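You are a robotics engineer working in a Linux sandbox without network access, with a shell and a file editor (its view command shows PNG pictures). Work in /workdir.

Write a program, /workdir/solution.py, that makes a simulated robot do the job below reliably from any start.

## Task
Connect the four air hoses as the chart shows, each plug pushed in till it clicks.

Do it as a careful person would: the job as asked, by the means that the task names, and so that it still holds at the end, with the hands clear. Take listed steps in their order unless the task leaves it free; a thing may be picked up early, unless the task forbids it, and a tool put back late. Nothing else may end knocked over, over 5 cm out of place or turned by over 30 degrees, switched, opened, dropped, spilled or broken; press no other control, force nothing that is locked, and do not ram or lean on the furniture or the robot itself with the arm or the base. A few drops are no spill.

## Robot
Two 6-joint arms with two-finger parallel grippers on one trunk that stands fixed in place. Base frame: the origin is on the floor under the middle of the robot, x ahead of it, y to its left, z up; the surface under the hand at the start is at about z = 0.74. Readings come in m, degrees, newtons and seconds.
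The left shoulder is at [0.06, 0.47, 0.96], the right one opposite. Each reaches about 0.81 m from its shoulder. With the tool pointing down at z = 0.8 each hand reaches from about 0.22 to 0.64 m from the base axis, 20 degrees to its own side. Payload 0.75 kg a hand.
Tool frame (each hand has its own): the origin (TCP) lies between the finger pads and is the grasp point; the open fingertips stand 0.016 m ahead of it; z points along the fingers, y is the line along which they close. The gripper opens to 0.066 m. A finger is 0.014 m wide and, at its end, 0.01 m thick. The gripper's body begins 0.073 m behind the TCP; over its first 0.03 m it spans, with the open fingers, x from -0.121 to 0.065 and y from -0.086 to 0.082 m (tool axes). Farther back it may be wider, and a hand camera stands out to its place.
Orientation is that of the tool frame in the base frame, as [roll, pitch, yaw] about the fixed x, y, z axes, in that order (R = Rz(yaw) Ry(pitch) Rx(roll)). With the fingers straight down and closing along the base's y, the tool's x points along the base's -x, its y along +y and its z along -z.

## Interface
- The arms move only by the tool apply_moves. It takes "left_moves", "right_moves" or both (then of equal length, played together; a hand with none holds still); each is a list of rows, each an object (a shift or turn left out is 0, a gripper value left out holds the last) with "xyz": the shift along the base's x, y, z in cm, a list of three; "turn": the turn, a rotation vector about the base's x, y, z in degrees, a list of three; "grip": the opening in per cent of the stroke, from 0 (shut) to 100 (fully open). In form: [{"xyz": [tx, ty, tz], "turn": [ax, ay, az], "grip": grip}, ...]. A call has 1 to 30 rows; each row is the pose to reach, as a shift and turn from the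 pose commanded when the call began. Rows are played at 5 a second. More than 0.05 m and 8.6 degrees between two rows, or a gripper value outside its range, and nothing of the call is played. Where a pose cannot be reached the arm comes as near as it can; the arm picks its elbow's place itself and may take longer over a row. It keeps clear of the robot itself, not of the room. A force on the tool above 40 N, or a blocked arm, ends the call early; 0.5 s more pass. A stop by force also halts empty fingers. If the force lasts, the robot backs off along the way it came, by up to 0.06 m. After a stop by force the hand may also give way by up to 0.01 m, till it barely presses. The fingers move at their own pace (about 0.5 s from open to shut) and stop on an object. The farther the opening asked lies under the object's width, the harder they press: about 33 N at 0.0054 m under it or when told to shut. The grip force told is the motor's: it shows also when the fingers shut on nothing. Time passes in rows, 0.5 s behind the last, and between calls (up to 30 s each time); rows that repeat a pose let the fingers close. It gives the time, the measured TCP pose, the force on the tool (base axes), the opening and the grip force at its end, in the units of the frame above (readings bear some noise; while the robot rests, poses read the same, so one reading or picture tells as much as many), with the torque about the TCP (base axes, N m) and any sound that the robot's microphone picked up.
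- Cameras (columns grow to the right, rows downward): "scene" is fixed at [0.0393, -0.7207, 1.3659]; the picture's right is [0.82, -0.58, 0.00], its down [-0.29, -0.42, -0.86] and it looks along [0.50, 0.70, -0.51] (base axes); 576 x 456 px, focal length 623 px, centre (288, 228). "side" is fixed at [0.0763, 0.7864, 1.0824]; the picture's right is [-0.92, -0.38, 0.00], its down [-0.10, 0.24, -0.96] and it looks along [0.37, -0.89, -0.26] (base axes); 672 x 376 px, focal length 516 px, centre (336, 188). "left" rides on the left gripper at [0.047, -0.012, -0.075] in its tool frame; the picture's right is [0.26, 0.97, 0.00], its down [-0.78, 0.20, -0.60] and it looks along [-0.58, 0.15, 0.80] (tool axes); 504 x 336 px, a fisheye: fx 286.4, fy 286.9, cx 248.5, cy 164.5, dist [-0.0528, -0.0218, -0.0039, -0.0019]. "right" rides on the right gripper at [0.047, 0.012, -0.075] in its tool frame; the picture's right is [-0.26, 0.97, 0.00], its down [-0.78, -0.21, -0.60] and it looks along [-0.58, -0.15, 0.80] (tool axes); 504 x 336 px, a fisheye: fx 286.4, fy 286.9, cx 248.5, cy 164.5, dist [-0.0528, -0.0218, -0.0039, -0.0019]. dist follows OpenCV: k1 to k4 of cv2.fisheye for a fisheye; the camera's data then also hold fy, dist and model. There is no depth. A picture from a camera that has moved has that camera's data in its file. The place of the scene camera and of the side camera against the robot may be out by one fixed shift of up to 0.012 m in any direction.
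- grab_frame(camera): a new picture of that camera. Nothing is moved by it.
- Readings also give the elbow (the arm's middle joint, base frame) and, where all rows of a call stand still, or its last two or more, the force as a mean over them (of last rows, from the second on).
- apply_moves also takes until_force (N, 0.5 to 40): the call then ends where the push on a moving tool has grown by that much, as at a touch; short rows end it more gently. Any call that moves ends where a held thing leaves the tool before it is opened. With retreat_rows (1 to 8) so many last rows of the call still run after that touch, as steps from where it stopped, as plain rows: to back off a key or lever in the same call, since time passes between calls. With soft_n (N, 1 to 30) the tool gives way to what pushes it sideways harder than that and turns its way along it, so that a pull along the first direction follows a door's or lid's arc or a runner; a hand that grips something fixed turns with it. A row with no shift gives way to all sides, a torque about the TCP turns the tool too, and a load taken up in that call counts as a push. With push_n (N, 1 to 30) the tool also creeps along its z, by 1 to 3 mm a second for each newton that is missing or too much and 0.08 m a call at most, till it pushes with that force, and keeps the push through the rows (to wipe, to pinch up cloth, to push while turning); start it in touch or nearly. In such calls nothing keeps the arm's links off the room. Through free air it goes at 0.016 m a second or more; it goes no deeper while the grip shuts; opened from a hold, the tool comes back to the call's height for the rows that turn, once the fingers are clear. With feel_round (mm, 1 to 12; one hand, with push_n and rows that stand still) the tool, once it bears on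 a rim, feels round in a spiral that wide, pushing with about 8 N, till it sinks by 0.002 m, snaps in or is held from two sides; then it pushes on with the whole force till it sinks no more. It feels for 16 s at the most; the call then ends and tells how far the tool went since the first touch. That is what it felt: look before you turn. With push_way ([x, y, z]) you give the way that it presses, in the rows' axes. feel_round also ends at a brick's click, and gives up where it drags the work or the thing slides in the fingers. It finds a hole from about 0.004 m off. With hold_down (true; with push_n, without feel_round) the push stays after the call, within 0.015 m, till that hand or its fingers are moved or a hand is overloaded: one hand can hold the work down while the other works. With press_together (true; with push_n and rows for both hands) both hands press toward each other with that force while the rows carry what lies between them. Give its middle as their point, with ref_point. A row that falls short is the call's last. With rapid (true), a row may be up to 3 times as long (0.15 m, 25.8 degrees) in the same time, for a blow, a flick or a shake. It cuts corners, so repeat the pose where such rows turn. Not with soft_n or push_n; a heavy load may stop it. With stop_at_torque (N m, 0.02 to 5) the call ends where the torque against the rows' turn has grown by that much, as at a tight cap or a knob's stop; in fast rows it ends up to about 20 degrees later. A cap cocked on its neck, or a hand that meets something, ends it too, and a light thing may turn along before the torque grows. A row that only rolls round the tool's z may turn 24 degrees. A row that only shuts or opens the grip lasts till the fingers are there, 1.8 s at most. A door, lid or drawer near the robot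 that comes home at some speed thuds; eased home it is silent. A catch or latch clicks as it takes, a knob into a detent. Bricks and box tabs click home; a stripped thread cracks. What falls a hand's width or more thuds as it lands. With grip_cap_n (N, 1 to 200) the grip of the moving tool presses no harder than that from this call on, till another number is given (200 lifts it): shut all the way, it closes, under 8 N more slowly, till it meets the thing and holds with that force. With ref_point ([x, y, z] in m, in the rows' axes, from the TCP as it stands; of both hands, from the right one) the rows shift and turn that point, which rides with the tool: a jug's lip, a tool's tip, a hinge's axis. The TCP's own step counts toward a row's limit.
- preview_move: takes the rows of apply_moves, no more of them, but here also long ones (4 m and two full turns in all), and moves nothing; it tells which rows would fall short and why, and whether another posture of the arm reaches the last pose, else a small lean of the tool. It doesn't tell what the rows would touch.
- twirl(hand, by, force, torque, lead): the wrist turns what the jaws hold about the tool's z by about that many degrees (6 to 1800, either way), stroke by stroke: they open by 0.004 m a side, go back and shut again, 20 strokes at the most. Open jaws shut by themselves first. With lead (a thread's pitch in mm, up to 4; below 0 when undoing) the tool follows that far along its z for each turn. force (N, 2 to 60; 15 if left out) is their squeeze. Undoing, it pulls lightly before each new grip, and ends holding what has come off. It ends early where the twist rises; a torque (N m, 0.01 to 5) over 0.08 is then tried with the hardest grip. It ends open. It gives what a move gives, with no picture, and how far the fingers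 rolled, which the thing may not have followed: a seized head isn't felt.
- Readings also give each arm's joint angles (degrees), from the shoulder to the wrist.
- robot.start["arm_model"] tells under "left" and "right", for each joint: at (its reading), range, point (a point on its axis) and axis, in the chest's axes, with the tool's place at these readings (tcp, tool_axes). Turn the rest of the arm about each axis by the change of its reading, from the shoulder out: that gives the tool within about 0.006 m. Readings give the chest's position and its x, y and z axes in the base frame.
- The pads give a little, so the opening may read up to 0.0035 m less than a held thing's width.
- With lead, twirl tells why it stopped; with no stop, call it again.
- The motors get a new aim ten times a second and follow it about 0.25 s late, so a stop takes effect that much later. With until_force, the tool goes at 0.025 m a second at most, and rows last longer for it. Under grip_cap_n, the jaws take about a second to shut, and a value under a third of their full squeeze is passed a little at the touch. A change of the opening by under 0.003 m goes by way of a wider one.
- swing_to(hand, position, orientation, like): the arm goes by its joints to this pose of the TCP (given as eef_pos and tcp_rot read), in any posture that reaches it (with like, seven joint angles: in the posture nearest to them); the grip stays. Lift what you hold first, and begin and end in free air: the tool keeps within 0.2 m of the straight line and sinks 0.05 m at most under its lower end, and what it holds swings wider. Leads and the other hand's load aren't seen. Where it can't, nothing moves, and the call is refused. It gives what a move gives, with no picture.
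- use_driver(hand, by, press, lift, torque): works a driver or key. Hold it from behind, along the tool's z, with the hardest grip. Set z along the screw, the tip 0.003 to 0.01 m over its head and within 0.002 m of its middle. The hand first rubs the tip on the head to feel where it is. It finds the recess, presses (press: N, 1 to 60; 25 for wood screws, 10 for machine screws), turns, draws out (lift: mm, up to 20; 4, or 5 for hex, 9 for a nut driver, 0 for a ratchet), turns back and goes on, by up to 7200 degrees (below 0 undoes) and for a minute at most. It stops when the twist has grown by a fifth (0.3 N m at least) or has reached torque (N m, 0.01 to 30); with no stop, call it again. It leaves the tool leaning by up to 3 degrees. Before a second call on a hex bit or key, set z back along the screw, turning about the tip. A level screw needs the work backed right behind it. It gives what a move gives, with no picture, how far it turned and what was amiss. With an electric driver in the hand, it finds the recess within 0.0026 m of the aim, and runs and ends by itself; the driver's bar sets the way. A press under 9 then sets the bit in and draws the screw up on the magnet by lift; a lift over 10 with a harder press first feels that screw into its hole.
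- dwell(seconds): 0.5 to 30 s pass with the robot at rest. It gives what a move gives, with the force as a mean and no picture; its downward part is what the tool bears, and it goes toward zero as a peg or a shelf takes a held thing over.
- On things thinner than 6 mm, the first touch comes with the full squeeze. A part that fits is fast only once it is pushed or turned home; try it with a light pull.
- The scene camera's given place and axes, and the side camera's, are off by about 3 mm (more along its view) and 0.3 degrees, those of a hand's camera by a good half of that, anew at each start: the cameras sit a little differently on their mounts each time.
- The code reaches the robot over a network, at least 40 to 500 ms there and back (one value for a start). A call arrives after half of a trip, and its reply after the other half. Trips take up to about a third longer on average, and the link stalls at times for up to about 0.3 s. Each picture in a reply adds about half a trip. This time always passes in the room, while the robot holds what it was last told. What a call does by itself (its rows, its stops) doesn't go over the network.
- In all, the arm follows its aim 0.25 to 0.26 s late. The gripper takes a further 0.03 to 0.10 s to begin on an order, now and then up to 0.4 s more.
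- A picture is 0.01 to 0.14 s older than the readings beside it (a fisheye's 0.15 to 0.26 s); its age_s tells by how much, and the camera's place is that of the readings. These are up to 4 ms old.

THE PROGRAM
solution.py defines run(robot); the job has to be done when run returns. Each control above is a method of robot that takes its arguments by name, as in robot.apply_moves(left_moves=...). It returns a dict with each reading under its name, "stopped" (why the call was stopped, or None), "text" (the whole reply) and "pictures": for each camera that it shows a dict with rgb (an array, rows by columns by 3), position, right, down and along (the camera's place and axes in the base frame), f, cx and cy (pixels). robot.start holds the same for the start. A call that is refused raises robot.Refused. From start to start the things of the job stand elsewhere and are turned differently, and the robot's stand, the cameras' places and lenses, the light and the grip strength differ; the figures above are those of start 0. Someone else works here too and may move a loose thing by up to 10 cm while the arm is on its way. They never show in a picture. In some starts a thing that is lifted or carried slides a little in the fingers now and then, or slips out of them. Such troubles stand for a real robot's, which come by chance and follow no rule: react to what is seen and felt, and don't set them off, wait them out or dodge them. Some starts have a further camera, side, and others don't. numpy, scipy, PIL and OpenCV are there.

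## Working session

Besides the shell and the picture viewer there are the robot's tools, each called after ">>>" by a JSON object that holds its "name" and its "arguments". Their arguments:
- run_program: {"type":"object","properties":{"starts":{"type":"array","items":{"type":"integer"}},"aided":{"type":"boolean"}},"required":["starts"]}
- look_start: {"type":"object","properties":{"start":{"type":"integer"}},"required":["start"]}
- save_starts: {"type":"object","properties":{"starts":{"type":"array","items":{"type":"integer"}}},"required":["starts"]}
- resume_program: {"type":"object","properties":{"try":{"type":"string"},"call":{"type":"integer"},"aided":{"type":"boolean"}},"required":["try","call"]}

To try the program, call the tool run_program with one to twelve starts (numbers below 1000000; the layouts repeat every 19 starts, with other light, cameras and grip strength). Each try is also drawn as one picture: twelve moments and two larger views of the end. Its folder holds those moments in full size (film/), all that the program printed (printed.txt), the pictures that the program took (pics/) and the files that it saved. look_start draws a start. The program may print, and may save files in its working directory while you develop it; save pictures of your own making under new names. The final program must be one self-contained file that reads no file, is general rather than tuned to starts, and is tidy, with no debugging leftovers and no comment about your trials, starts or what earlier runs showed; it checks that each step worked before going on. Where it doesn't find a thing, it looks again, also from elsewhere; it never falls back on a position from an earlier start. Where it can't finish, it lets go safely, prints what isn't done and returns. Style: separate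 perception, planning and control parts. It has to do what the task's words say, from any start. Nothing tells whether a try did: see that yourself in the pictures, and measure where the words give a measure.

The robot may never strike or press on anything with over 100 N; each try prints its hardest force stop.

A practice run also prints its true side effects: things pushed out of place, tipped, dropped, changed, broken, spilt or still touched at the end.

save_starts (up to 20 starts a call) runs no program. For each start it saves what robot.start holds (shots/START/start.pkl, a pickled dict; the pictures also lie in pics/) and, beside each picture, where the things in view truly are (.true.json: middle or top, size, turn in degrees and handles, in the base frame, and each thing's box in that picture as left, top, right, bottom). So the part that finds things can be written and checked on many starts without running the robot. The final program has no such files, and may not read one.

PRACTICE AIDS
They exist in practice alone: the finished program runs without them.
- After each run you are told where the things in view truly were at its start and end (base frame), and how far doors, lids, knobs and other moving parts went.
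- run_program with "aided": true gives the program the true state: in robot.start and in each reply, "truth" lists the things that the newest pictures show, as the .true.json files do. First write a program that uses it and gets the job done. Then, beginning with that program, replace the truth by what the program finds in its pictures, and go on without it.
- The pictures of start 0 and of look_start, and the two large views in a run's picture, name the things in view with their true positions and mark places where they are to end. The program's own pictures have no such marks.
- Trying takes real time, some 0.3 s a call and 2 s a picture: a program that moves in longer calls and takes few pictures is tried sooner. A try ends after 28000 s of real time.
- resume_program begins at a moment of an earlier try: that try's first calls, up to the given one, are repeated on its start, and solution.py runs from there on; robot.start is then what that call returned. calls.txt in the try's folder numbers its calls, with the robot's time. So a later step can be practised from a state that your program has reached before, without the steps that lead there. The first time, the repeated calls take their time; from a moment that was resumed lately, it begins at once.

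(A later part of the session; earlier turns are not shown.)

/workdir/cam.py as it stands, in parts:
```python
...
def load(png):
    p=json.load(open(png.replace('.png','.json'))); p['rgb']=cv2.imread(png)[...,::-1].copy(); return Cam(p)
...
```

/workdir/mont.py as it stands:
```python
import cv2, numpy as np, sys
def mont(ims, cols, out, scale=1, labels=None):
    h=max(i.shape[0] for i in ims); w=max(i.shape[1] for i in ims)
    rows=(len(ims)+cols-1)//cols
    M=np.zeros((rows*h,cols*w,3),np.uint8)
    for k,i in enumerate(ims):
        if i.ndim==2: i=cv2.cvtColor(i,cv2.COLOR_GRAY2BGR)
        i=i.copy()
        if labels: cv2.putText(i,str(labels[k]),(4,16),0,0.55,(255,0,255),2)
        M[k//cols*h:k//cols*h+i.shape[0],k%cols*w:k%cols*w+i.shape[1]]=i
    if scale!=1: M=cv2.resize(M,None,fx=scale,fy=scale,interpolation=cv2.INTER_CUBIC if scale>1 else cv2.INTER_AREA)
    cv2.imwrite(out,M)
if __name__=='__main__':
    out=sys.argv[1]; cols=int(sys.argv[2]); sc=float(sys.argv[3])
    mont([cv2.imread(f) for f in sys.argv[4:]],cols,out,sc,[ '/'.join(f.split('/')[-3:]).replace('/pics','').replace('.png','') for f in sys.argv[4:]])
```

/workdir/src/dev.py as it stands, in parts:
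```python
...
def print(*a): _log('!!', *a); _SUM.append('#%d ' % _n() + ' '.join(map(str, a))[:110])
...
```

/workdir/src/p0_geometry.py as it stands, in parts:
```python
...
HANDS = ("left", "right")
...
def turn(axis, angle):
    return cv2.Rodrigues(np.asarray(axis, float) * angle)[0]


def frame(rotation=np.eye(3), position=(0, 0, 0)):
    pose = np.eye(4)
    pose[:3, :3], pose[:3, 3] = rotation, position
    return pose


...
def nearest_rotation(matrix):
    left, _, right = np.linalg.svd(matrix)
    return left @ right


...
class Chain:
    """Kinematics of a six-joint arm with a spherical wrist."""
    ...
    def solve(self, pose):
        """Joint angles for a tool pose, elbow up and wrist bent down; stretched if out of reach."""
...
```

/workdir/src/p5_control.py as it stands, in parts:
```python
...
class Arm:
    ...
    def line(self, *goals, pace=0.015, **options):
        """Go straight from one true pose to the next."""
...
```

View /workdir/runs/010_start0/film.png

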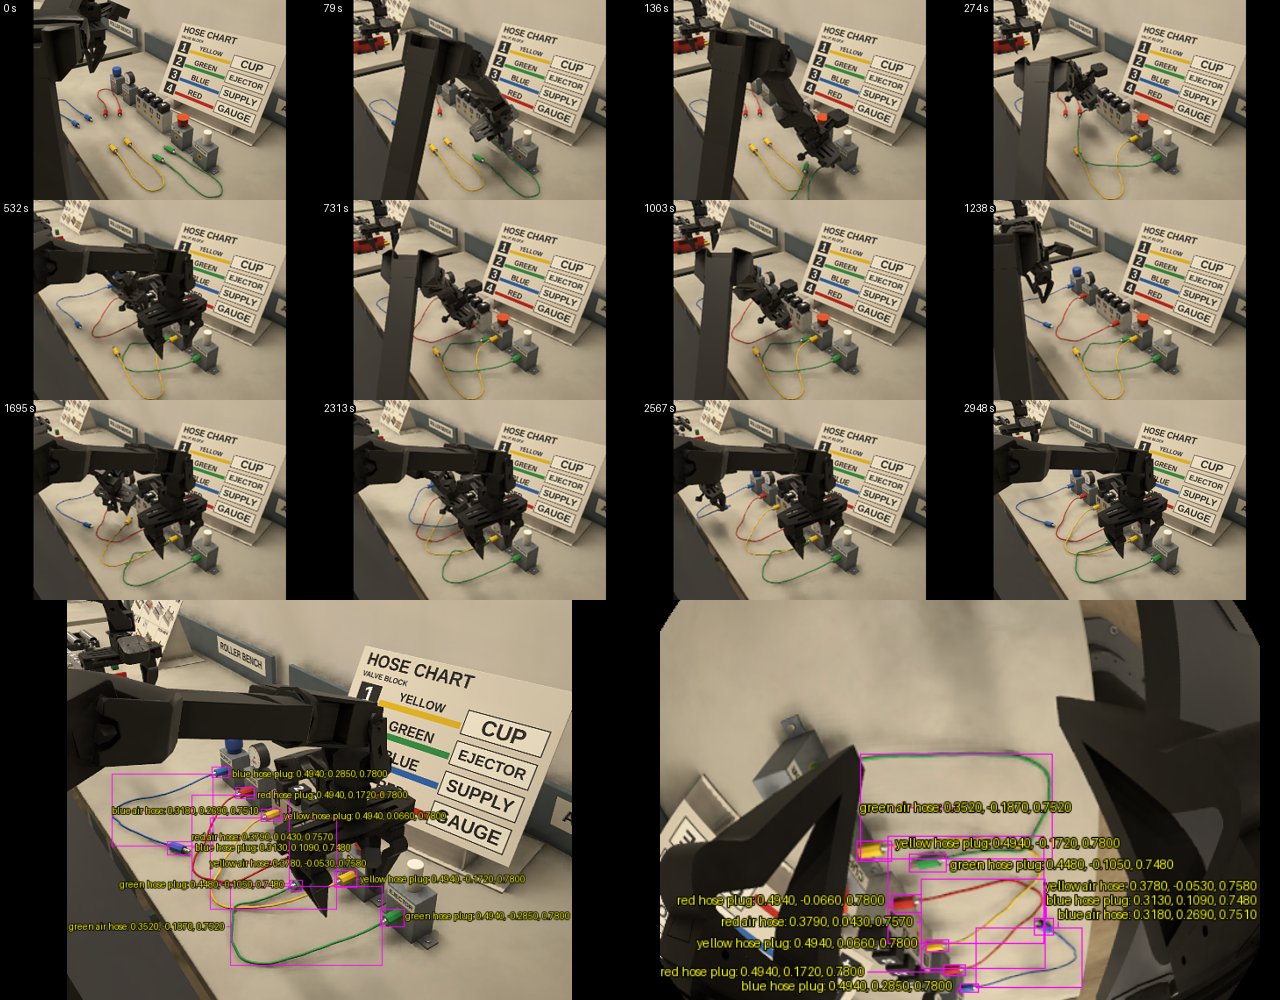

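```bash
cd /workdir && sed -n 92,140p runs/010_start0/log.txt | cut -c1-220; sed -n 403,446p runs/010_start0/log.txt | cut -c1-220
```

```text
      #61 r t=111 [ 438.   -284.12  828.49] miss [-0.39 -0.28 -0.49] bias [-0.01  0.   -0.16 -0.1   0.03  0.17] F [-0.1 -0.4 -8.6] w 0.0155
      #62 r t=115 [ 446.43 -282.41  788.67] miss [ 0.27 -0.65  0.24] bias [ 0.18  0.07 -0.01 -0.72  0.12  0.74] F [2.  1.9 3.4] w 0.0155
    #63 locate right [-1.08 -0.34 -0.56 -0.16 -0.02  0.07] (0.5063 0.0037 0.7796) yaw 0.4 pitch 0.0 [-0.87 -0.06  0.15  3.1  -1.3  -1.82]
    #63 held [-0.52  0.02 10.44] lean 29.0 yaw 0.0 firm True w 0.0155
  SIGHT (array([-27.58,  -0.18,   0.38]), 0)
      #64 r t=117 [ 465.57 -280.76  788.33] miss [-1.66  1.21 -0.4 ] bias [-0.24  0.06 -0.22  0.47 -0.1  -0.56] F [-7.7 -5.1  2.5] w 0.0155
    #65 locate right [-1.12 -0.43 -0.38 -0.03  0.11  0.05] (0.5063 0.0039 0.7797) yaw 0.4 pitch 0.0 [-0.86 -0.06  0.14  3.1  -1.29 -1.8 ]
    #65 held [-0.88 -0.06 10.93] lean 28.2 yaw -0.3 firm True w 0.0155
  SIGHT (array([-7.74,  1.02,  0.31]), 0)
      #66 r t=120 [ 474.7  -281.14  788.59] miss [-3.36  0.64 -0.09] bias [-0.24  0.06 -0.22  0.47 -0.1  -0.56] F [-17.8  -8.    9.1] w 0.0155
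  ENTER False [ 1.11  0.48 -0.32] nudge [0. 0.]
      #67 r t=122 [ 456.39 -283.19  788.89] miss [ 2.82 -1.23  0.21] bias [ 0.24 -0.12  0.41 -1.   -0.24  1.  ] F [ 8.9  4.6 -6.3] w 0.0154
    #68 locate right [-0.84 -0.43 -0.51 -0.05  0.1   0.03] (0.5062 0.0039 0.7797) yaw 0.4 pitch 0.0 [-0.86 -0.06  0.13  3.1  -1.29 -1.78]
    #68 held [-0.62  0.19 10.23] lean 28.1 yaw -0.4 firm True w 0.0154
  SIGHT (array([-17.81,  -1.29,   0.61]), 0)
      #69 r t=124 [ 465.25 -282.29  787.6 ] miss [-1.94 -0.23 -0.56] bias [ 0.19  0.03 -0.03 -0.62  0.04  0.67] F [-7.3 -4.9  3.5] w 0.0154
    #70 locate right [-0.87 -0.32 -0.31 -0.04  0.08  0.05] (0.5062 0.0039 0.7797) yaw 0.4 pitch 0.0 [-0.85 -0.06  0.13  3.1  -1.28 -1.77]
    #70 held [-0.97  0.1  10.66] lean 26.5 yaw 0.2 firm True w 0.0154
  SIGHT (array([-8.38, -0.03, -0.18]), 0)
      #71 r t=127 [ 473.75 -280.09  788.  ] miss [-4.64  1.63 -0.7 ] bias [ 0.19  0.03 -0.03 -0.62  0.04  0.67] F [-18.7  -8.5   9.6] w 0.0154
  ENTER False [-0.12  1.45 -0.8 ] nudge [0. 0.]
      #72 r t=129 [ 454.07 -281.58  788.86] miss [0.17 0.31 0.15] bias [ 0.01 -0.01 -0.06  0.52 -0.08 -0.8 ] F [ 9.5  5.1 -6.5] w 0.0154
    #73 locate right [-0.37 -0.25 -0.33 -0.02  0.07  0.  ] (0.5062 0.0040 0.7797) yaw 0.4 pitch 0.0 [-0.85 -0.06  0.13  3.11 -1.28 -1.76]
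    #73 held [-1.25  0.13 11.35] lean 26.3 yaw -0.1 firm True w 0.0154
  SIGHT (array([-19.43,  -0.13,   0.04]), 0)
      #74 r t=131 [ 465.49 -280.46  789.23] miss [-1.09  1.29  0.13] bias [-0.13  0.1  -0.25  0.49  0.17 -0.78] F [-7.6 -4.4  2.4] w 0.0154
    #75 locate right [-0.74 -0.03 -0.3  -0.03  0.05  0.07] (0.5062 0.0040 0.7797) yaw 0.4 pitch 0.0 [-0.85 -0.06  0.12  3.11 -1.28 -1.75]
    #75 held [-1.18  0.16 10.88] lean 25.6 yaw -0.0 firm True w 0.0154
  SIGHT (array([-8.26,  1.24,  0.79]), 0)
      #76 r t=134 [ 473.97 -280.5   788.62] miss [-4.44 -0.28 -0.27] bias [-0.13  0.1  -0.25  0.49  0.17 -0.78] F [-18.8  -8.7  11. ] w 0.0154
  ENTER False [-0.02  0.91 -0.64] nudge [1.2 0. ]
      #77 r t=136 [ 455.11 -282.45  789.49] miss [ 1.18 -0.87  0.6 ] bias [ 0.06  0.09  0.07 -0.44 -0.18  0.6 ] F [ 9.   5.8 -6.1] w 0.0154
    #78 locate right [-0.93 -0.25 -0.49 -0.08  0.1   0.06] (0.5061 0.0040 0.7797) yaw 0.4 pitch 0.0 [-0.84 -0.06  0.12  3.11 -1.28 -1.74]
    #78 held [-1.07  0.18 10.69] lean 26.8 yaw -0.2 firm True w 0.0154
  SIGHT (array([-18.72,  -0.72,   0.01]), 0)
      #79 r t=138 [ 465.65 -281.93  786.73] miss [-0.98 -0.22 -1.94] bias [ 0.06 -0.08 -0.2   0.24  0.22 -0.38] F [-7.3 -2.9  4.5] w 0.0154
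    #80 locate right [-1.   -0.17 -0.52 -0.09  0.09  0.09] (0.5061 0.0041 0.7797) yaw 0.4 pitch 0.0 [-0.84 -0.06  0.12  3.11 -1.27 -1.73]
    #80 held [-1.27  0.19 10.98] lean 25.5 yaw 0.0 firm True w 0.0154
  SIGHT (array([-7.67, -0.32, -1.48]), 0)
      #81 r t=140 [ 476.76 -281.1   790.29] miss [-1.32  1.61  1.27] bias [ 0.06 -0.08 -0.2   0.24  0.22 -0.38] F [-11.7  -5.6   4.6] w 0.0154
  ENTER True [3.21 0.57 1.24] nudge [-1.2  0. ]
      #82 press 4 miss [-0.43  0.45  1.  ] [0.12 0.08 0.02] lack [-0.59 -0.29 -1.12  0.02 -0.26 -0.44] F [-13.3  -6.5   5.5] w 0.0154
      #83 press 9 miss [-1.7   0.65  1.11] [0.16 0.17 0.11] lack [-1.18 -0.27 -1.58 -0.22 -0.59 -0.61] F [-20.1  -6.6   6. ] w 0.0154
      #84 heard: snap
      #84 press 14 miss [-0.55  0.48  0.73] [ 0.11 -0.05  0.02] lack [-1.59 -0.51 -1.83  0.06 -0.61 -0.93] F [-18.6  -4.9   6.4] w 0.0154
      #85 press 0 miss [-0.74  0.3   0.74] [0.11 0.05 0.02] lack [-0.08 -0.93 -0.59  0.2  -0.13 -0.44] F [-2.2  0.   2.4] w 0.0154
  PUSH True [13.26  0.25  0.71]
      #86 grip 0.026 0.0261 F [-0.2  0.5 -0.6] (0.4869 -0.2808 0.7899) yaw -179.8 pitch -25.4
      #87 r t=148 [ 468.08 -280.51  831.77] miss [0.43 0.5  1.23] bias [ 0.11  0.04 -0.01 -0.41  0.08  0.26] F [ 8.3  4.6 -6.5] w 0.0261
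      #240 l t=412 [420.36  89.83 829.48] miss [-0.12  0.37  0.6 ] bias [-0.06  0.19 -0.15  0.52  0.13 -0.41] F [-0.3 -0.5 -6.7] w 0.0154
      #241 l t=417 [441.22 174.1  829.18] miss [-0.46 -1.11  0.27] bias [-0.11  0.02  0.1  -0.18 -0.05 -0.18] F [ 1.5 -2.4  3.7] w 0.0153
      #242 l t=419 [441.07 176.93 786.21] miss [-0.6   1.74 -1.21] bias [ 0.01 -0.01 -0.1  -0.28 -0.07  0.23] F [-1.5 -0.2  3.1] w 0.0153
    #243 locate left [-0.03 -0.13  0.73  0.01 -0.13  0.04] (0.5065 0.0041 0.7785) yaw 0.4 pitch 0.0 [-1.14  0.22  0.01  1.31  0.78 -0.89]
    #243 held [-2.37  0.46 11.42] lean 28.1 yaw -0.2 firm True w 0.0153
  SIGHT (array([-28.51,   1.36,  -1.84]), 0)
      #244 l t=421 [463.27 174.08 788.87] miss [ 0.57 -1.02  0.58] bias [ 0.09 -0.02  0.17 -0.98 -0.04  1.  ] F [-7.2  7.9  2. ] w 0.0153
    #245 locate left [ 0.2   0.21 -0.3   0.    0.05  0.08] (0.5064 0.0041 0.7785) yaw 0.4 pitch 0.0 [-1.14  0.22  0.02  1.31  0.78 -0.88]
    #245 held [-2.14  0.36 11.01] lean 28.7 yaw 0.2 firm True w 0.0153
  SIGHT (array([-6.97, -1.48,  1.56]), 0)
      #246 l t=425 [469.41 174.62 786.76] miss [-5.17 -1.04 -0.15] bias [ 0.09 -0.02  0.17 -0.98 -0.04  1.  ] F [-16.5  11.6   8.9] w 0.0154
  ENTER False [-0.73 -0.58 -0.26] nudge [0. 0.]
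      #247 l t=426 [450.4  175.34 787.34] miss [ 0.32 -0.15  0.43] bias [-0.04 -0.03  0.14 -0.17 -0.15 -0.  ] F [ 7.9 -9.3 -7.1] w 0.0153
    #248 locate left [-0.02 -0.11 -0.1   0.08 -0.01  0.02] (0.5065 0.0041 0.7785) yaw 0.4 pitch 0.0 [-1.14  0.22  0.02  1.31  0.78 -0.88]
    #248 held [-2.31  0.4  11.32] lean 28.2 yaw -0.0 firm True w 0.0153
  SIGHT (array([-19.32,   0.15,   0.28]), 0)
      #249 l t=429 [462.6  175.32 787.23] miss [-0.26  0.14 -0.36] bias [-0.03 -0.02  0.03 -0.1  -0.02 -0.03] F [-7.1  6.8  3.4] w 0.0153
    #250 locate left [-0.01  0.11 -0.29 -0.    0.07  0.04] (0.5064 0.0041 0.7785) yaw 0.4 pitch 0.0 [-1.14  0.21  0.02  1.31  0.78 -0.88]
    #250 held [-2.16  0.37 11.08] lean 28.5 yaw 0.3 firm True w 0.0153
  SIGHT (array([-7.43, -0.11,  0.14]), 0)
      #251 l t=432 [469.16 174.85 787.29] miss [-5.3  -0.69  0.31] bias [-0.03 -0.02  0.03 -0.1  -0.02 -0.03] F [-14.2  11.1   6.6] w 0.0153
  ENTER False [-0.89 -0.55  0.03] nudge [0. 0.]
      #252 l t=433 [450.19 175.03 787.85] miss [ 0.23 -0.34  0.87] bias [-0.01 -0.01  0.38 -0.98 -0.45  0.87] F [ 8.  -8.3 -6.2] w 0.0153
    #253 locate left [ 0.15 -0.03 -0.07  0.1  -0.03  0.02] (0.5065 0.0041 0.7785) yaw 0.4 pitch 0.0 [-1.14  0.21  0.02  1.31  0.78 -0.88]
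    #253 held [-2.29  0.39 11.3 ] lean 28.2 yaw 0.0 firm True w 0.0153
  SIGHT (array([-19.81,  -0.32,   0.23]), 0)
      #254 l t=436 [462.62 176.14 786.98] miss [-0.41  0.87 -0.71] bias [-0.02  0.02  0.01 -0.21 -0.17 -0.02] F [-7.6  7.4  2.8] w 0.0153
    #255 locate left [-0.05  0.14 -0.21  0.02  0.04  0.01] (0.5065 0.0041 0.7786) yaw 0.4 pitch 0.0 [-1.14  0.21  0.02  1.31  0.78 -0.88]
    #255 held [-2.13  0.33 11.01] lean 28.6 yaw 0.3 firm True w 0.0153
  SIGHT (array([-7.48,  0.71, -0.15]), 0)
      #256 l t=439 [469.9  175.05 787.21] miss [-4.65 -1.74  0.13] bias [-0.02  0.02  0.01 -0.21 -0.17 -0.02] F [-15.1  11.6   8.7] w 0.0153
  ENTER False [-0.24 -0.45 -0.13] nudge [1.2 0. ]
      #257 l t=440 [450.65 175.15 787.38] miss [ 0.58 -0.26  0.3 ] bias [-0.03 -0.06  0.28 -0.42 -0.45  0.21] F [ 8.4 -9.  -5.9] w 0.0153
    #258 locate left [ 0.15  0.19 -0.36  0.14 -0.01  0.04] (0.5065 0.0041 0.7786) yaw 0.4 pitch 0.0 [-1.14  0.21  0.02  1.31  0.77 -0.88]
    #258 held [-2.25  0.34 10.98] lean 27.2 yaw 0.1 firm True w 0.0153
  SIGHT (array([-19.45,  -0.45,   0.88]), 0)
      #259 l t=443 [463.31 174.89 787.38] miss [-0.   -0.65 -0.04] bias [-0.12 -0.03  0.07  0.31 -0.07 -0.41] F [-6.7  7.5  2.5] w 0.0153
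    #260 locate left None (0.5065 0.0041 0.7786) yaw 0.4 pitch 0.0 [-1.14  0.21  0.02  1.31  0.77 -0.88]
    #260 held [-2.17  0.32 10.93] lean 27.3 yaw 0.2 firm True w 0.0153
  SIGHT (array([-7.03, -0.62,  0.21]), 0)
      #261 l t=445 [468.33 172.6  785.03] miss [-6.54 -1.65 -2.29] bias [-0.12 -0.03  0.07  0.31 -0.07 -0.41] F [-14.3  10.2   4.2] w 0.0153
  ENTER False [-2.19 -2.83 -2.78] nudge [-1.2  0. ]
      #262 l t=447 [450.28 175.77 787.09] miss [-0.08  0.49 -0.23] bias [-0.12 -0.04  0.03  0.42 -0.13 -0.66] F [ 9.  -8.8 -6.1] w 0.0153
    #263 locate left [ 0.    0.06 -0.34  0.1   0.02  0.01] (0.5065 0.0040 0.7786) yaw 0.4 pitch 0.0 [-1.14  0.21  0.02  1.31  0.77 -0.88]
```

```bash
cd /workdir && cat > t_enter.py <<'EOF'
import re,sys,numpy as np,cv2
from mont import mont
ims=[];lab=[]
for run in sys.argv[1:]:
    L=open(f'runs/{run}/log.txt').read().split('\n'); D={'left':[],'right':[]}; hand=None
    for l in L:
        if l.startswith('STEP'): hand='left' if "'left'" in l else 'right'
        m=re.match(r'\s+(ENTER|PUSH) (\w+) \[(.*?)\]',l)
        if m: D[hand].append((m[1],m[2]=='True',np.array(m[3].split(),float)))
    for h in D:
        im=np.full((400,400,3),255,np.uint8)
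        for r in (1,2,3): cv2.circle(im,(200,200),50*r,(200,200,200))
        cv2.line(im,(0,200),(400,200),(200,200,200)); cv2.line(im,(200,0),(200,400),(200,200,200))
        for k,ok,p in D[h]:
            u=(int(200-50*p[1]),int(200-50*p[2]))
            col=(255,0,0) if k=='PUSH' else (0,160,0) if ok else (0,0,255) if p[0]<0.7 else (0,160,255)
            cv2.circle(im,u,3,col,-1)
        ims.append(im); lab.append(run+h)
        E=np.array([p for k,ok,p in D[h] if k=='ENTER' and not ok]); print(run,h,len(E),np.percentile(E[:,0],[5,25,50,75,95]) if len(E) else '', [np.round(p,1).tolist() for k,ok,p in D[h] if k=='PUSH'])
mont(ims,3,'v/a.png',1,lab)
EOF
python3 t_enter.py 010_start0 010_start1 010_start9
```

```text
010_start0 left 77 [-1.804 -1.11  -0.7   -0.17   2.212] [[12.0, -0.2, 0.7], [12.1, 0.3, 0.8]]
010_start0 right 55 [-2.493 -1.235 -0.41   0.61   2.307] [[13.3, 0.2, 0.7], [13.0, 0.1, 0.5], [11.9, 0.2, 0.1], [13.7, -0.1, -0.4]]
010_start1 left 27 [-1.235 -0.89   0.52   0.865  1.27 ] [[13.7, -0.4, 0.6], [12.2, -0.1, 1.1], [13.2, 0.1, 1.3], [13.4, 0.0, 0.7]]
010_start1 right 5 [-0.93 -0.53 -0.37  0.35  1.83] [[12.6, 0.7, 1.2], [13.3, 0.5, 1.0]]
010_start9 left 39 [-1.574 -1.36  -0.72   0.1    0.56 ] [[12.6, 0.1, 0.2], [12.6, 0.6, 1.0]]
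010_start9 right 16 [-2.0375 -1.8275 -1.215  -0.22    0.7575] [[12.2, -0.1, 0.4], [10.0, 0.4, 0.4], [12.1, -0.1, 0.7]]
```

View /workdir/v/a.png

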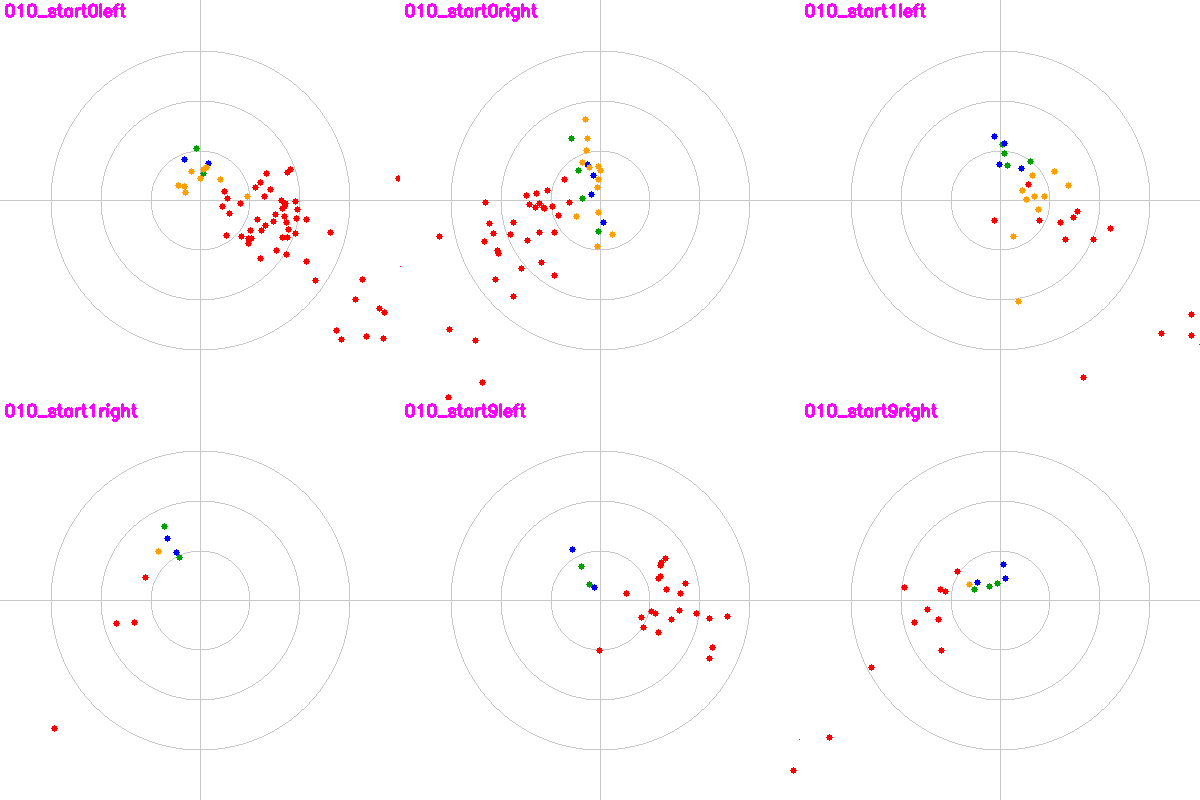

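```bash
cd /workdir && cat > t_rec.py <<'EOF'
import pickle,sys,os
exec(''.join(open('src/'+f).read() for f in sorted(os.listdir('src')) if f[0]=='p'))
np.set_printoptions(precision=2,suppress=True,linewidth=200)
class R: pass
def read_pose(s,h): return frame(Rotation.from_euler('xyz',s[h+'_tcp_rot'],degrees=True).as_matrix(),s[h+'_eef_pos'])
def chains(s):
    chest=frame(nearest_rotation(np.array(s['chest axes']).T),s['chest position']); return {h:Chain(s['arm_model'][h],chest) for h in HANDS}
def moves(run):
    L=pickle.load(open(f'runs/{run}/log.pkl','rb')); ch=chains(L[0][2]); C={h:read_pose(L[0][2],h) for h in HANDS}; out=[]; last=L[0][2]
    for n,(k,a,r) in enumerate(L):
        if k=='swing_to': C[a['hand']]=frame(Rotation.from_euler('xyz',a['orientation'],degrees=True).as_matrix(),a['position'])
        if k=='apply_moves':
            for h in HANDS:
                if h+'_moves' in a:
                    P=[frame(turn(np.radians(w.get('turn',[0,0,0])),1.0)@C[h][:3,:3],C[h][:3,3]+np.array(w.get('xyz',[0,0,0]))/100) for w in a[h+'_moves']]
                    aims=np.array([ch[h].solve(p) for p in [C[h]]+P]); C[h]=read_pose(r,h) if r['stopped'] else P[-1]
                    out.append(dict(n=n,h=h,aims=aims,q0=ch[h].solve(read_pose(last,h)),q=ch[h].solve(read_pose(r,h)),qr=np.radians(r[h+'_joint angles'])[Chain.JOINTS],F=np.array(r.get(h+'_mean force') or r[h+'_wrist_force']),T=np.array(r[h+'_torque']),ch=ch[h],stopped=r['stopped']))
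        if 'left_eef_pos' in r: last=r
    return out
if __name__=='__main__':
    for m in moves(sys.argv[1]):
        if int(sys.argv[2])<=m['n']<=int(sys.argv[3]):
            print(m['n'],m['h'][0],'q',np.degrees(m['q']),'q-qr',np.degrees(m['q']-m['qr']),'dq',np.degrees(m['q']-m['q0']),'lack',np.degrees(m['aims'][-1]-m['q']),m['F'])
EOF
python3 t_rec.py 010_start0 60 87; python3 t_rec.py 010_start0 240 262
```

```text
61 r q [ 15.97  19.67 116.96  41.09  36.78 -91.9 ] q-qr [-0.03 -0.03  0.06 -0.01 -0.02 -0.  ] dq [ 0.03 -6.69 -0.57 -8.57  4.8  10.45] lack [ 0.1  -1.56 -0.93 -0.31  0.2   0.39] [-0.1 -0.4 -8.6]
62 r q [ 33.85  23.68 122.12 -64.94  18.82  91.4 ] q-qr [-0.05 -0.02  0.02  0.26  0.02 -0.4 ] dq [  17.87    4.01    5.16 -106.03  -17.97  183.31] lack [ 0.29 -0.16  0.05 -0.92 -0.03  0.92] [2.  1.9 3.4]
64 r q [ 32.38  25.74 117.78 -57.14  19.57  82.01] q-qr [-0.02 -0.06  0.08  0.06 -0.03 -0.09] dq [-1.47  2.05 -4.34  7.79  0.76 -9.4 ] lack [-0.36 -0.18 -0.97  0.67  0.05 -0.77] [-7.7 -5.1  2.5]
66 r q [ 31.2   26.65 115.14 -48.51  20.4   72.51] q-qr [ 0.   -0.05 -0.06  0.19  0.   -0.19] dq [-1.18  0.91 -2.64  8.63  0.83 -9.5 ] lack [-0.63  0.06 -1.31 -0.16 -0.22 -0.49] [-17.8  -8.    9.1]
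67 r q [ 32.42  24.62 119.16 -53.57  19.57  78.87] q-qr [ 0.02 -0.08  0.06  0.13  0.07 -0.13] dq [ 1.22 -2.03  4.02 -5.06 -0.83  6.36] lack [ 0.35 -1.72  0.47 -1.93 -0.43  1.98] [ 8.9  4.6 -6.3]
69 r q [ 31.77  25.72 117.46 -52.34  19.47  76.37] q-qr [-0.03 -0.08 -0.04  0.36  0.07 -0.33] dq [-0.65  1.1  -1.71  1.23 -0.1  -2.5 ] lack [ 0.07 -0.22 -0.78 -0.42  0.17  0.47] [-7.3 -4.9  3.5]
71 r q [ 31.12  26.85 114.23 -43.33  21.54  67.9 ] q-qr [-0.08 -0.05  0.03  0.17  0.04 -0.1 ] dq [-0.64  1.13 -3.22  9.01  2.07 -8.48] lack [-0.55 -0.   -1.38  0.33 -0.06 -1.05] [-18.7  -8.5   9.6]
72 r q [ 32.62  24.59 118.71 -49.49  20.39  75.58] q-qr [-0.08 -0.01  0.01  0.01 -0.01 -0.02] dq [ 1.49 -2.27  4.48 -6.17 -1.15  7.68] lack [ 0.12 -1.61 -0.01  0.32 -0.28 -0.6 ] [ 9.5  5.1 -6.5]
74 r q [ 31.52  25.7  116.16 -44.47  20.71  68.79] q-qr [ 0.02 -0.1  -0.04  0.23  0.01 -0.21] dq [-1.1   1.11 -2.55  5.02  0.32 -6.78] lack [-0.25 -0.14 -1.    0.69  0.28 -0.99] [-7.6 -4.4  2.4]
76 r q [ 30.65  26.87 113.39 -38.08  22.49  61.9 ] q-qr [-0.05 -0.13 -0.01  0.22 -0.01 -0.3 ] dq [-0.87  1.17 -2.78  6.39  1.78 -6.9 ] lack [-0.39  0.22 -1.54 -0.55  0.01  0.05] [-18.8  -8.7  11. ]
77 r q [ 32.05  24.64 117.76 -43.69  21.25  68.64] q-qr [ 0.05 -0.06  0.06  0.01  0.05  0.04] dq [ 1.4  -2.23  4.37 -5.61 -1.24  6.75] lack [ 0.17 -1.53  0.12 -0.64 -0.39  0.79] [ 9.   5.8 -6.1]
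79 r q [ 31.49  26.   116.55 -47.24  20.18  71.82] q-qr [-0.01  0.   -0.05  0.06 -0.02 -0.08] dq [-0.57  1.36 -1.21 -3.55 -1.08  3.18] lack [-0.06 -0.33 -0.95  0.04  0.01 -0.18] [-7.3 -2.9  4.5]
81 r q [ 30.3   26.76 113.3  -38.12  22.01  61.5 ] q-qr [-0.   -0.04  0.1  -0.02 -0.09 -0.  ] dq [ -1.19   0.76  -3.25   9.12   1.84 -10.33] lack [-0.2  -0.04 -1.13 -0.28  0.42  0.14] [-11.7  -5.6   4.6]
82 r q [ 30.2   27.37 112.16 -37.89  22.82  61.25] q-qr [-0.   -0.03  0.06 -0.19  0.02  0.15] dq [-0.1   0.61 -1.14  0.24  0.81 -0.25] lack [-0.59 -0.29 -1.12  0.02 -0.26 -0.45] [-13.3  -6.5   5.5]
83 r q [ 30.09  27.57 111.68 -37.27  23.09  60.61] q-qr [-0.01 -0.03 -0.02  0.13 -0.01 -0.09] dq [-0.1   0.2  -0.48  0.62  0.26 -0.64] lack [-1.18 -0.28 -1.58 -0.22 -0.6  -0.61] [-20.1  -6.6   6. ]
84 r q [ 29.8   28.03 110.98 -37.18  23.03  60.13] q-qr [ 0.   -0.07  0.08 -0.08 -0.07  0.13] dq [-0.29  0.46 -0.7   0.09 -0.06 -0.48] lack [-1.59 -0.51 -1.82  0.06 -0.62 -0.93] [-18.6  -4.9   6.4]
85 r q [ 29.77  28.01 110.98 -36.91  23.08  59.84] q-qr [-0.03  0.01  0.08 -0.21 -0.02  0.24] dq [-0.03 -0.02 -0.    0.27  0.06 -0.29] lack [-0.09 -0.93 -0.59  0.2  -0.13 -0.44] [-2.2  0.   2.4]
86 r q [ 29.73  27.99 110.98 -36.66  22.95  59.66] q-qr [-0.07 -0.01  0.08  0.04 -0.05  0.06] dq [-0.04 -0.02  0.    0.25 -0.14 -0.18] lack [-0.05 -0.91 -0.59 -0.05  0.   -0.26] [-0.73  0.33 -0.72]
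87 r q [ 31.08  20.   114.13 -31.51  27.48  55.24] q-qr [-0.02  0.   -0.07  0.09  0.08 -0.16] dq [ 1.35 -7.99  3.14  5.15  4.53 -4.42] lack [ 0.22 -1.57 -0.01 -0.21  0.15  0.05] [ 8.3  4.6 -6.5]
240 l q [ 38.24  36.43  85.27  31.92  50.95 -86.65] q-qr [ 0.04  0.03 -0.13 -0.08  0.05  0.15] dq [ 0.01 -5.35 -0.8  -3.3   5.19  5.01] lack [ 0.03 -1.84 -0.99  0.33  0.26 -0.23] [-0.3 -0.5 -6.7]
241 l q [ 47.15  26.08 104.91 -39.14  33.36  75.77] q-qr [ 0.05 -0.02 -0.09  0.16  0.06 -0.13] dq [  8.9  -10.35  19.65 -71.05 -17.59 162.42] lack [ 0.01 -0.25  0.06 -0.37 -0.25  0.01] [ 1.5 -2.4  3.7]
242 l q [ 46.94  31.55 105.84 -45.76  28.74  82.88] q-qr [ 0.04  0.05 -0.06 -0.06  0.04 -0.02] dq [-0.2   5.47  0.93 -6.62 -4.62  7.11] lack [-0.09 -0.29 -0.1  -0.46 -0.23  0.42] [-1.5 -0.2  3.1]
244 l q [ 44.8   33.39 101.17 -40.96  29.53  77.1 ] q-qr [ 0.   -0.01 -0.13  0.14  0.03 -0.2 ] dq [-2.14  1.83 -4.67  4.8   0.79 -5.79] lack [-0.02 -0.32 -0.65 -0.77  0.09  0.8 ] [-7.2  7.9  2. ]
246 l q [ 44.54  34.39  99.95 -41.91  30.1   77.87] q-qr [ 0.04 -0.01  0.05 -0.11 -0.1   0.07] dq [-0.26  1.   -1.22 -0.95  0.57  0.78] lack [-0.66 -0.09 -1.06 -0.71 -0.56 -0.57] [-16.5  11.6   8.9]
247 l q [ 46.33  32.32 104.24 -45.82  28.89  83.07] q-qr [ 0.03  0.02 -0.06 -0.02 -0.01 -0.03] dq [ 1.79 -2.06  4.29 -3.92 -1.21  5.2 ] lack [ 0.08 -1.87  0.13 -0.36 -0.32  0.19] [ 7.9 -9.3 -7.1]
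249 l q [ 44.89  33.46 101.61 -42.24  29.28  78.2 ] q-qr [-0.01  0.06 -0.09  0.06  0.08 -0.  ] dq [-1.44  1.14 -2.63  3.58  0.39 -4.88] lack [-0.14 -0.32 -0.79  0.12  0.11 -0.24] [-7.1  6.8  3.4]
251 l q [ 44.37  34.26  99.89 -40.81  30.11  76.11] q-qr [-0.03 -0.04 -0.01  0.09  0.01 -0.09] dq [-0.52  0.79 -1.72  1.44  0.84 -2.09] lack [-0.62  0.04 -1.22 -0.58 -0.46 -0.26] [-14.2  11.1   6.6]
252 l q [ 46.17  32.31 103.79 -43.8   29.29  80.75] q-qr [-0.03  0.01 -0.01  0.   -0.01 -0.05] dq [ 1.8  -1.94  3.9  -2.99 -0.83  4.64] lack [ 0.11 -1.85  0.37 -1.16 -0.63  1.06] [ 8.  -8.3 -6.2]
254 l q [ 44.89  33.43 101.85 -42.92  29.13  78.93] q-qr [-0.01  0.03 -0.05  0.08 -0.07 -0.17] dq [-1.28  1.12 -1.94  0.88 -0.16 -1.82] lack [-0.13 -0.27 -0.8   0.   -0.03 -0.23] [-7.6  7.4  2.8]
256 l q [ 44.22  34.22 100.05 -40.96  29.63  76.31] q-qr [ 0.02  0.02 -0.15  0.24  0.13 -0.19] dq [-0.67  0.79 -1.8   1.96  0.5  -2.62] lack [-0.56  0.01 -1.14 -0.82 -0.29 -0.26] [-15.1  11.6   8.7]
257 l q [ 46.21  32.39 103.91 -44.66  29.12  81.6 ] q-qr [ 0.01 -0.01 -0.09  0.04  0.02 -0.1 ] dq [ 1.99 -1.82  3.86 -3.7  -0.51  5.29] lack [ 0.09 -1.9   0.27 -0.6  -0.62  0.4 ] [ 8.4 -9.  -5.9]
259 l q [ 44.61  33.57 101.05 -40.21  29.55  75.86] q-qr [ 0.01 -0.03 -0.05  0.19 -0.05 -0.24] dq [-1.6   1.18 -2.86  4.45  0.43 -5.74] lack [-0.23 -0.33 -0.75  0.52  0.05 -0.62] [-6.7  7.5  2.5]
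261 l q [ 44.23  34.83  98.69 -37.29  31.    72.49] q-qr [ 0.03  0.03 -0.11  0.21  0.1  -0.11] dq [-0.38  1.26 -2.35  2.92  1.44 -3.37] lack [-0.81 -0.32 -1.04 -0.54 -0.53 -0.18] [-14.3  10.2   4.2]
262 l q [ 45.8   32.41 103.41 -41.58  29.48  78.58] q-qr [-0.    0.01 -0.09  0.12  0.08 -0.12] dq [ 1.57 -2.42  4.72 -4.29 -1.52  6.08] lack [ 0.01 -1.89  0.02  0.23 -0.31 -0.47] [ 9.  -8.8 -6.1]
```

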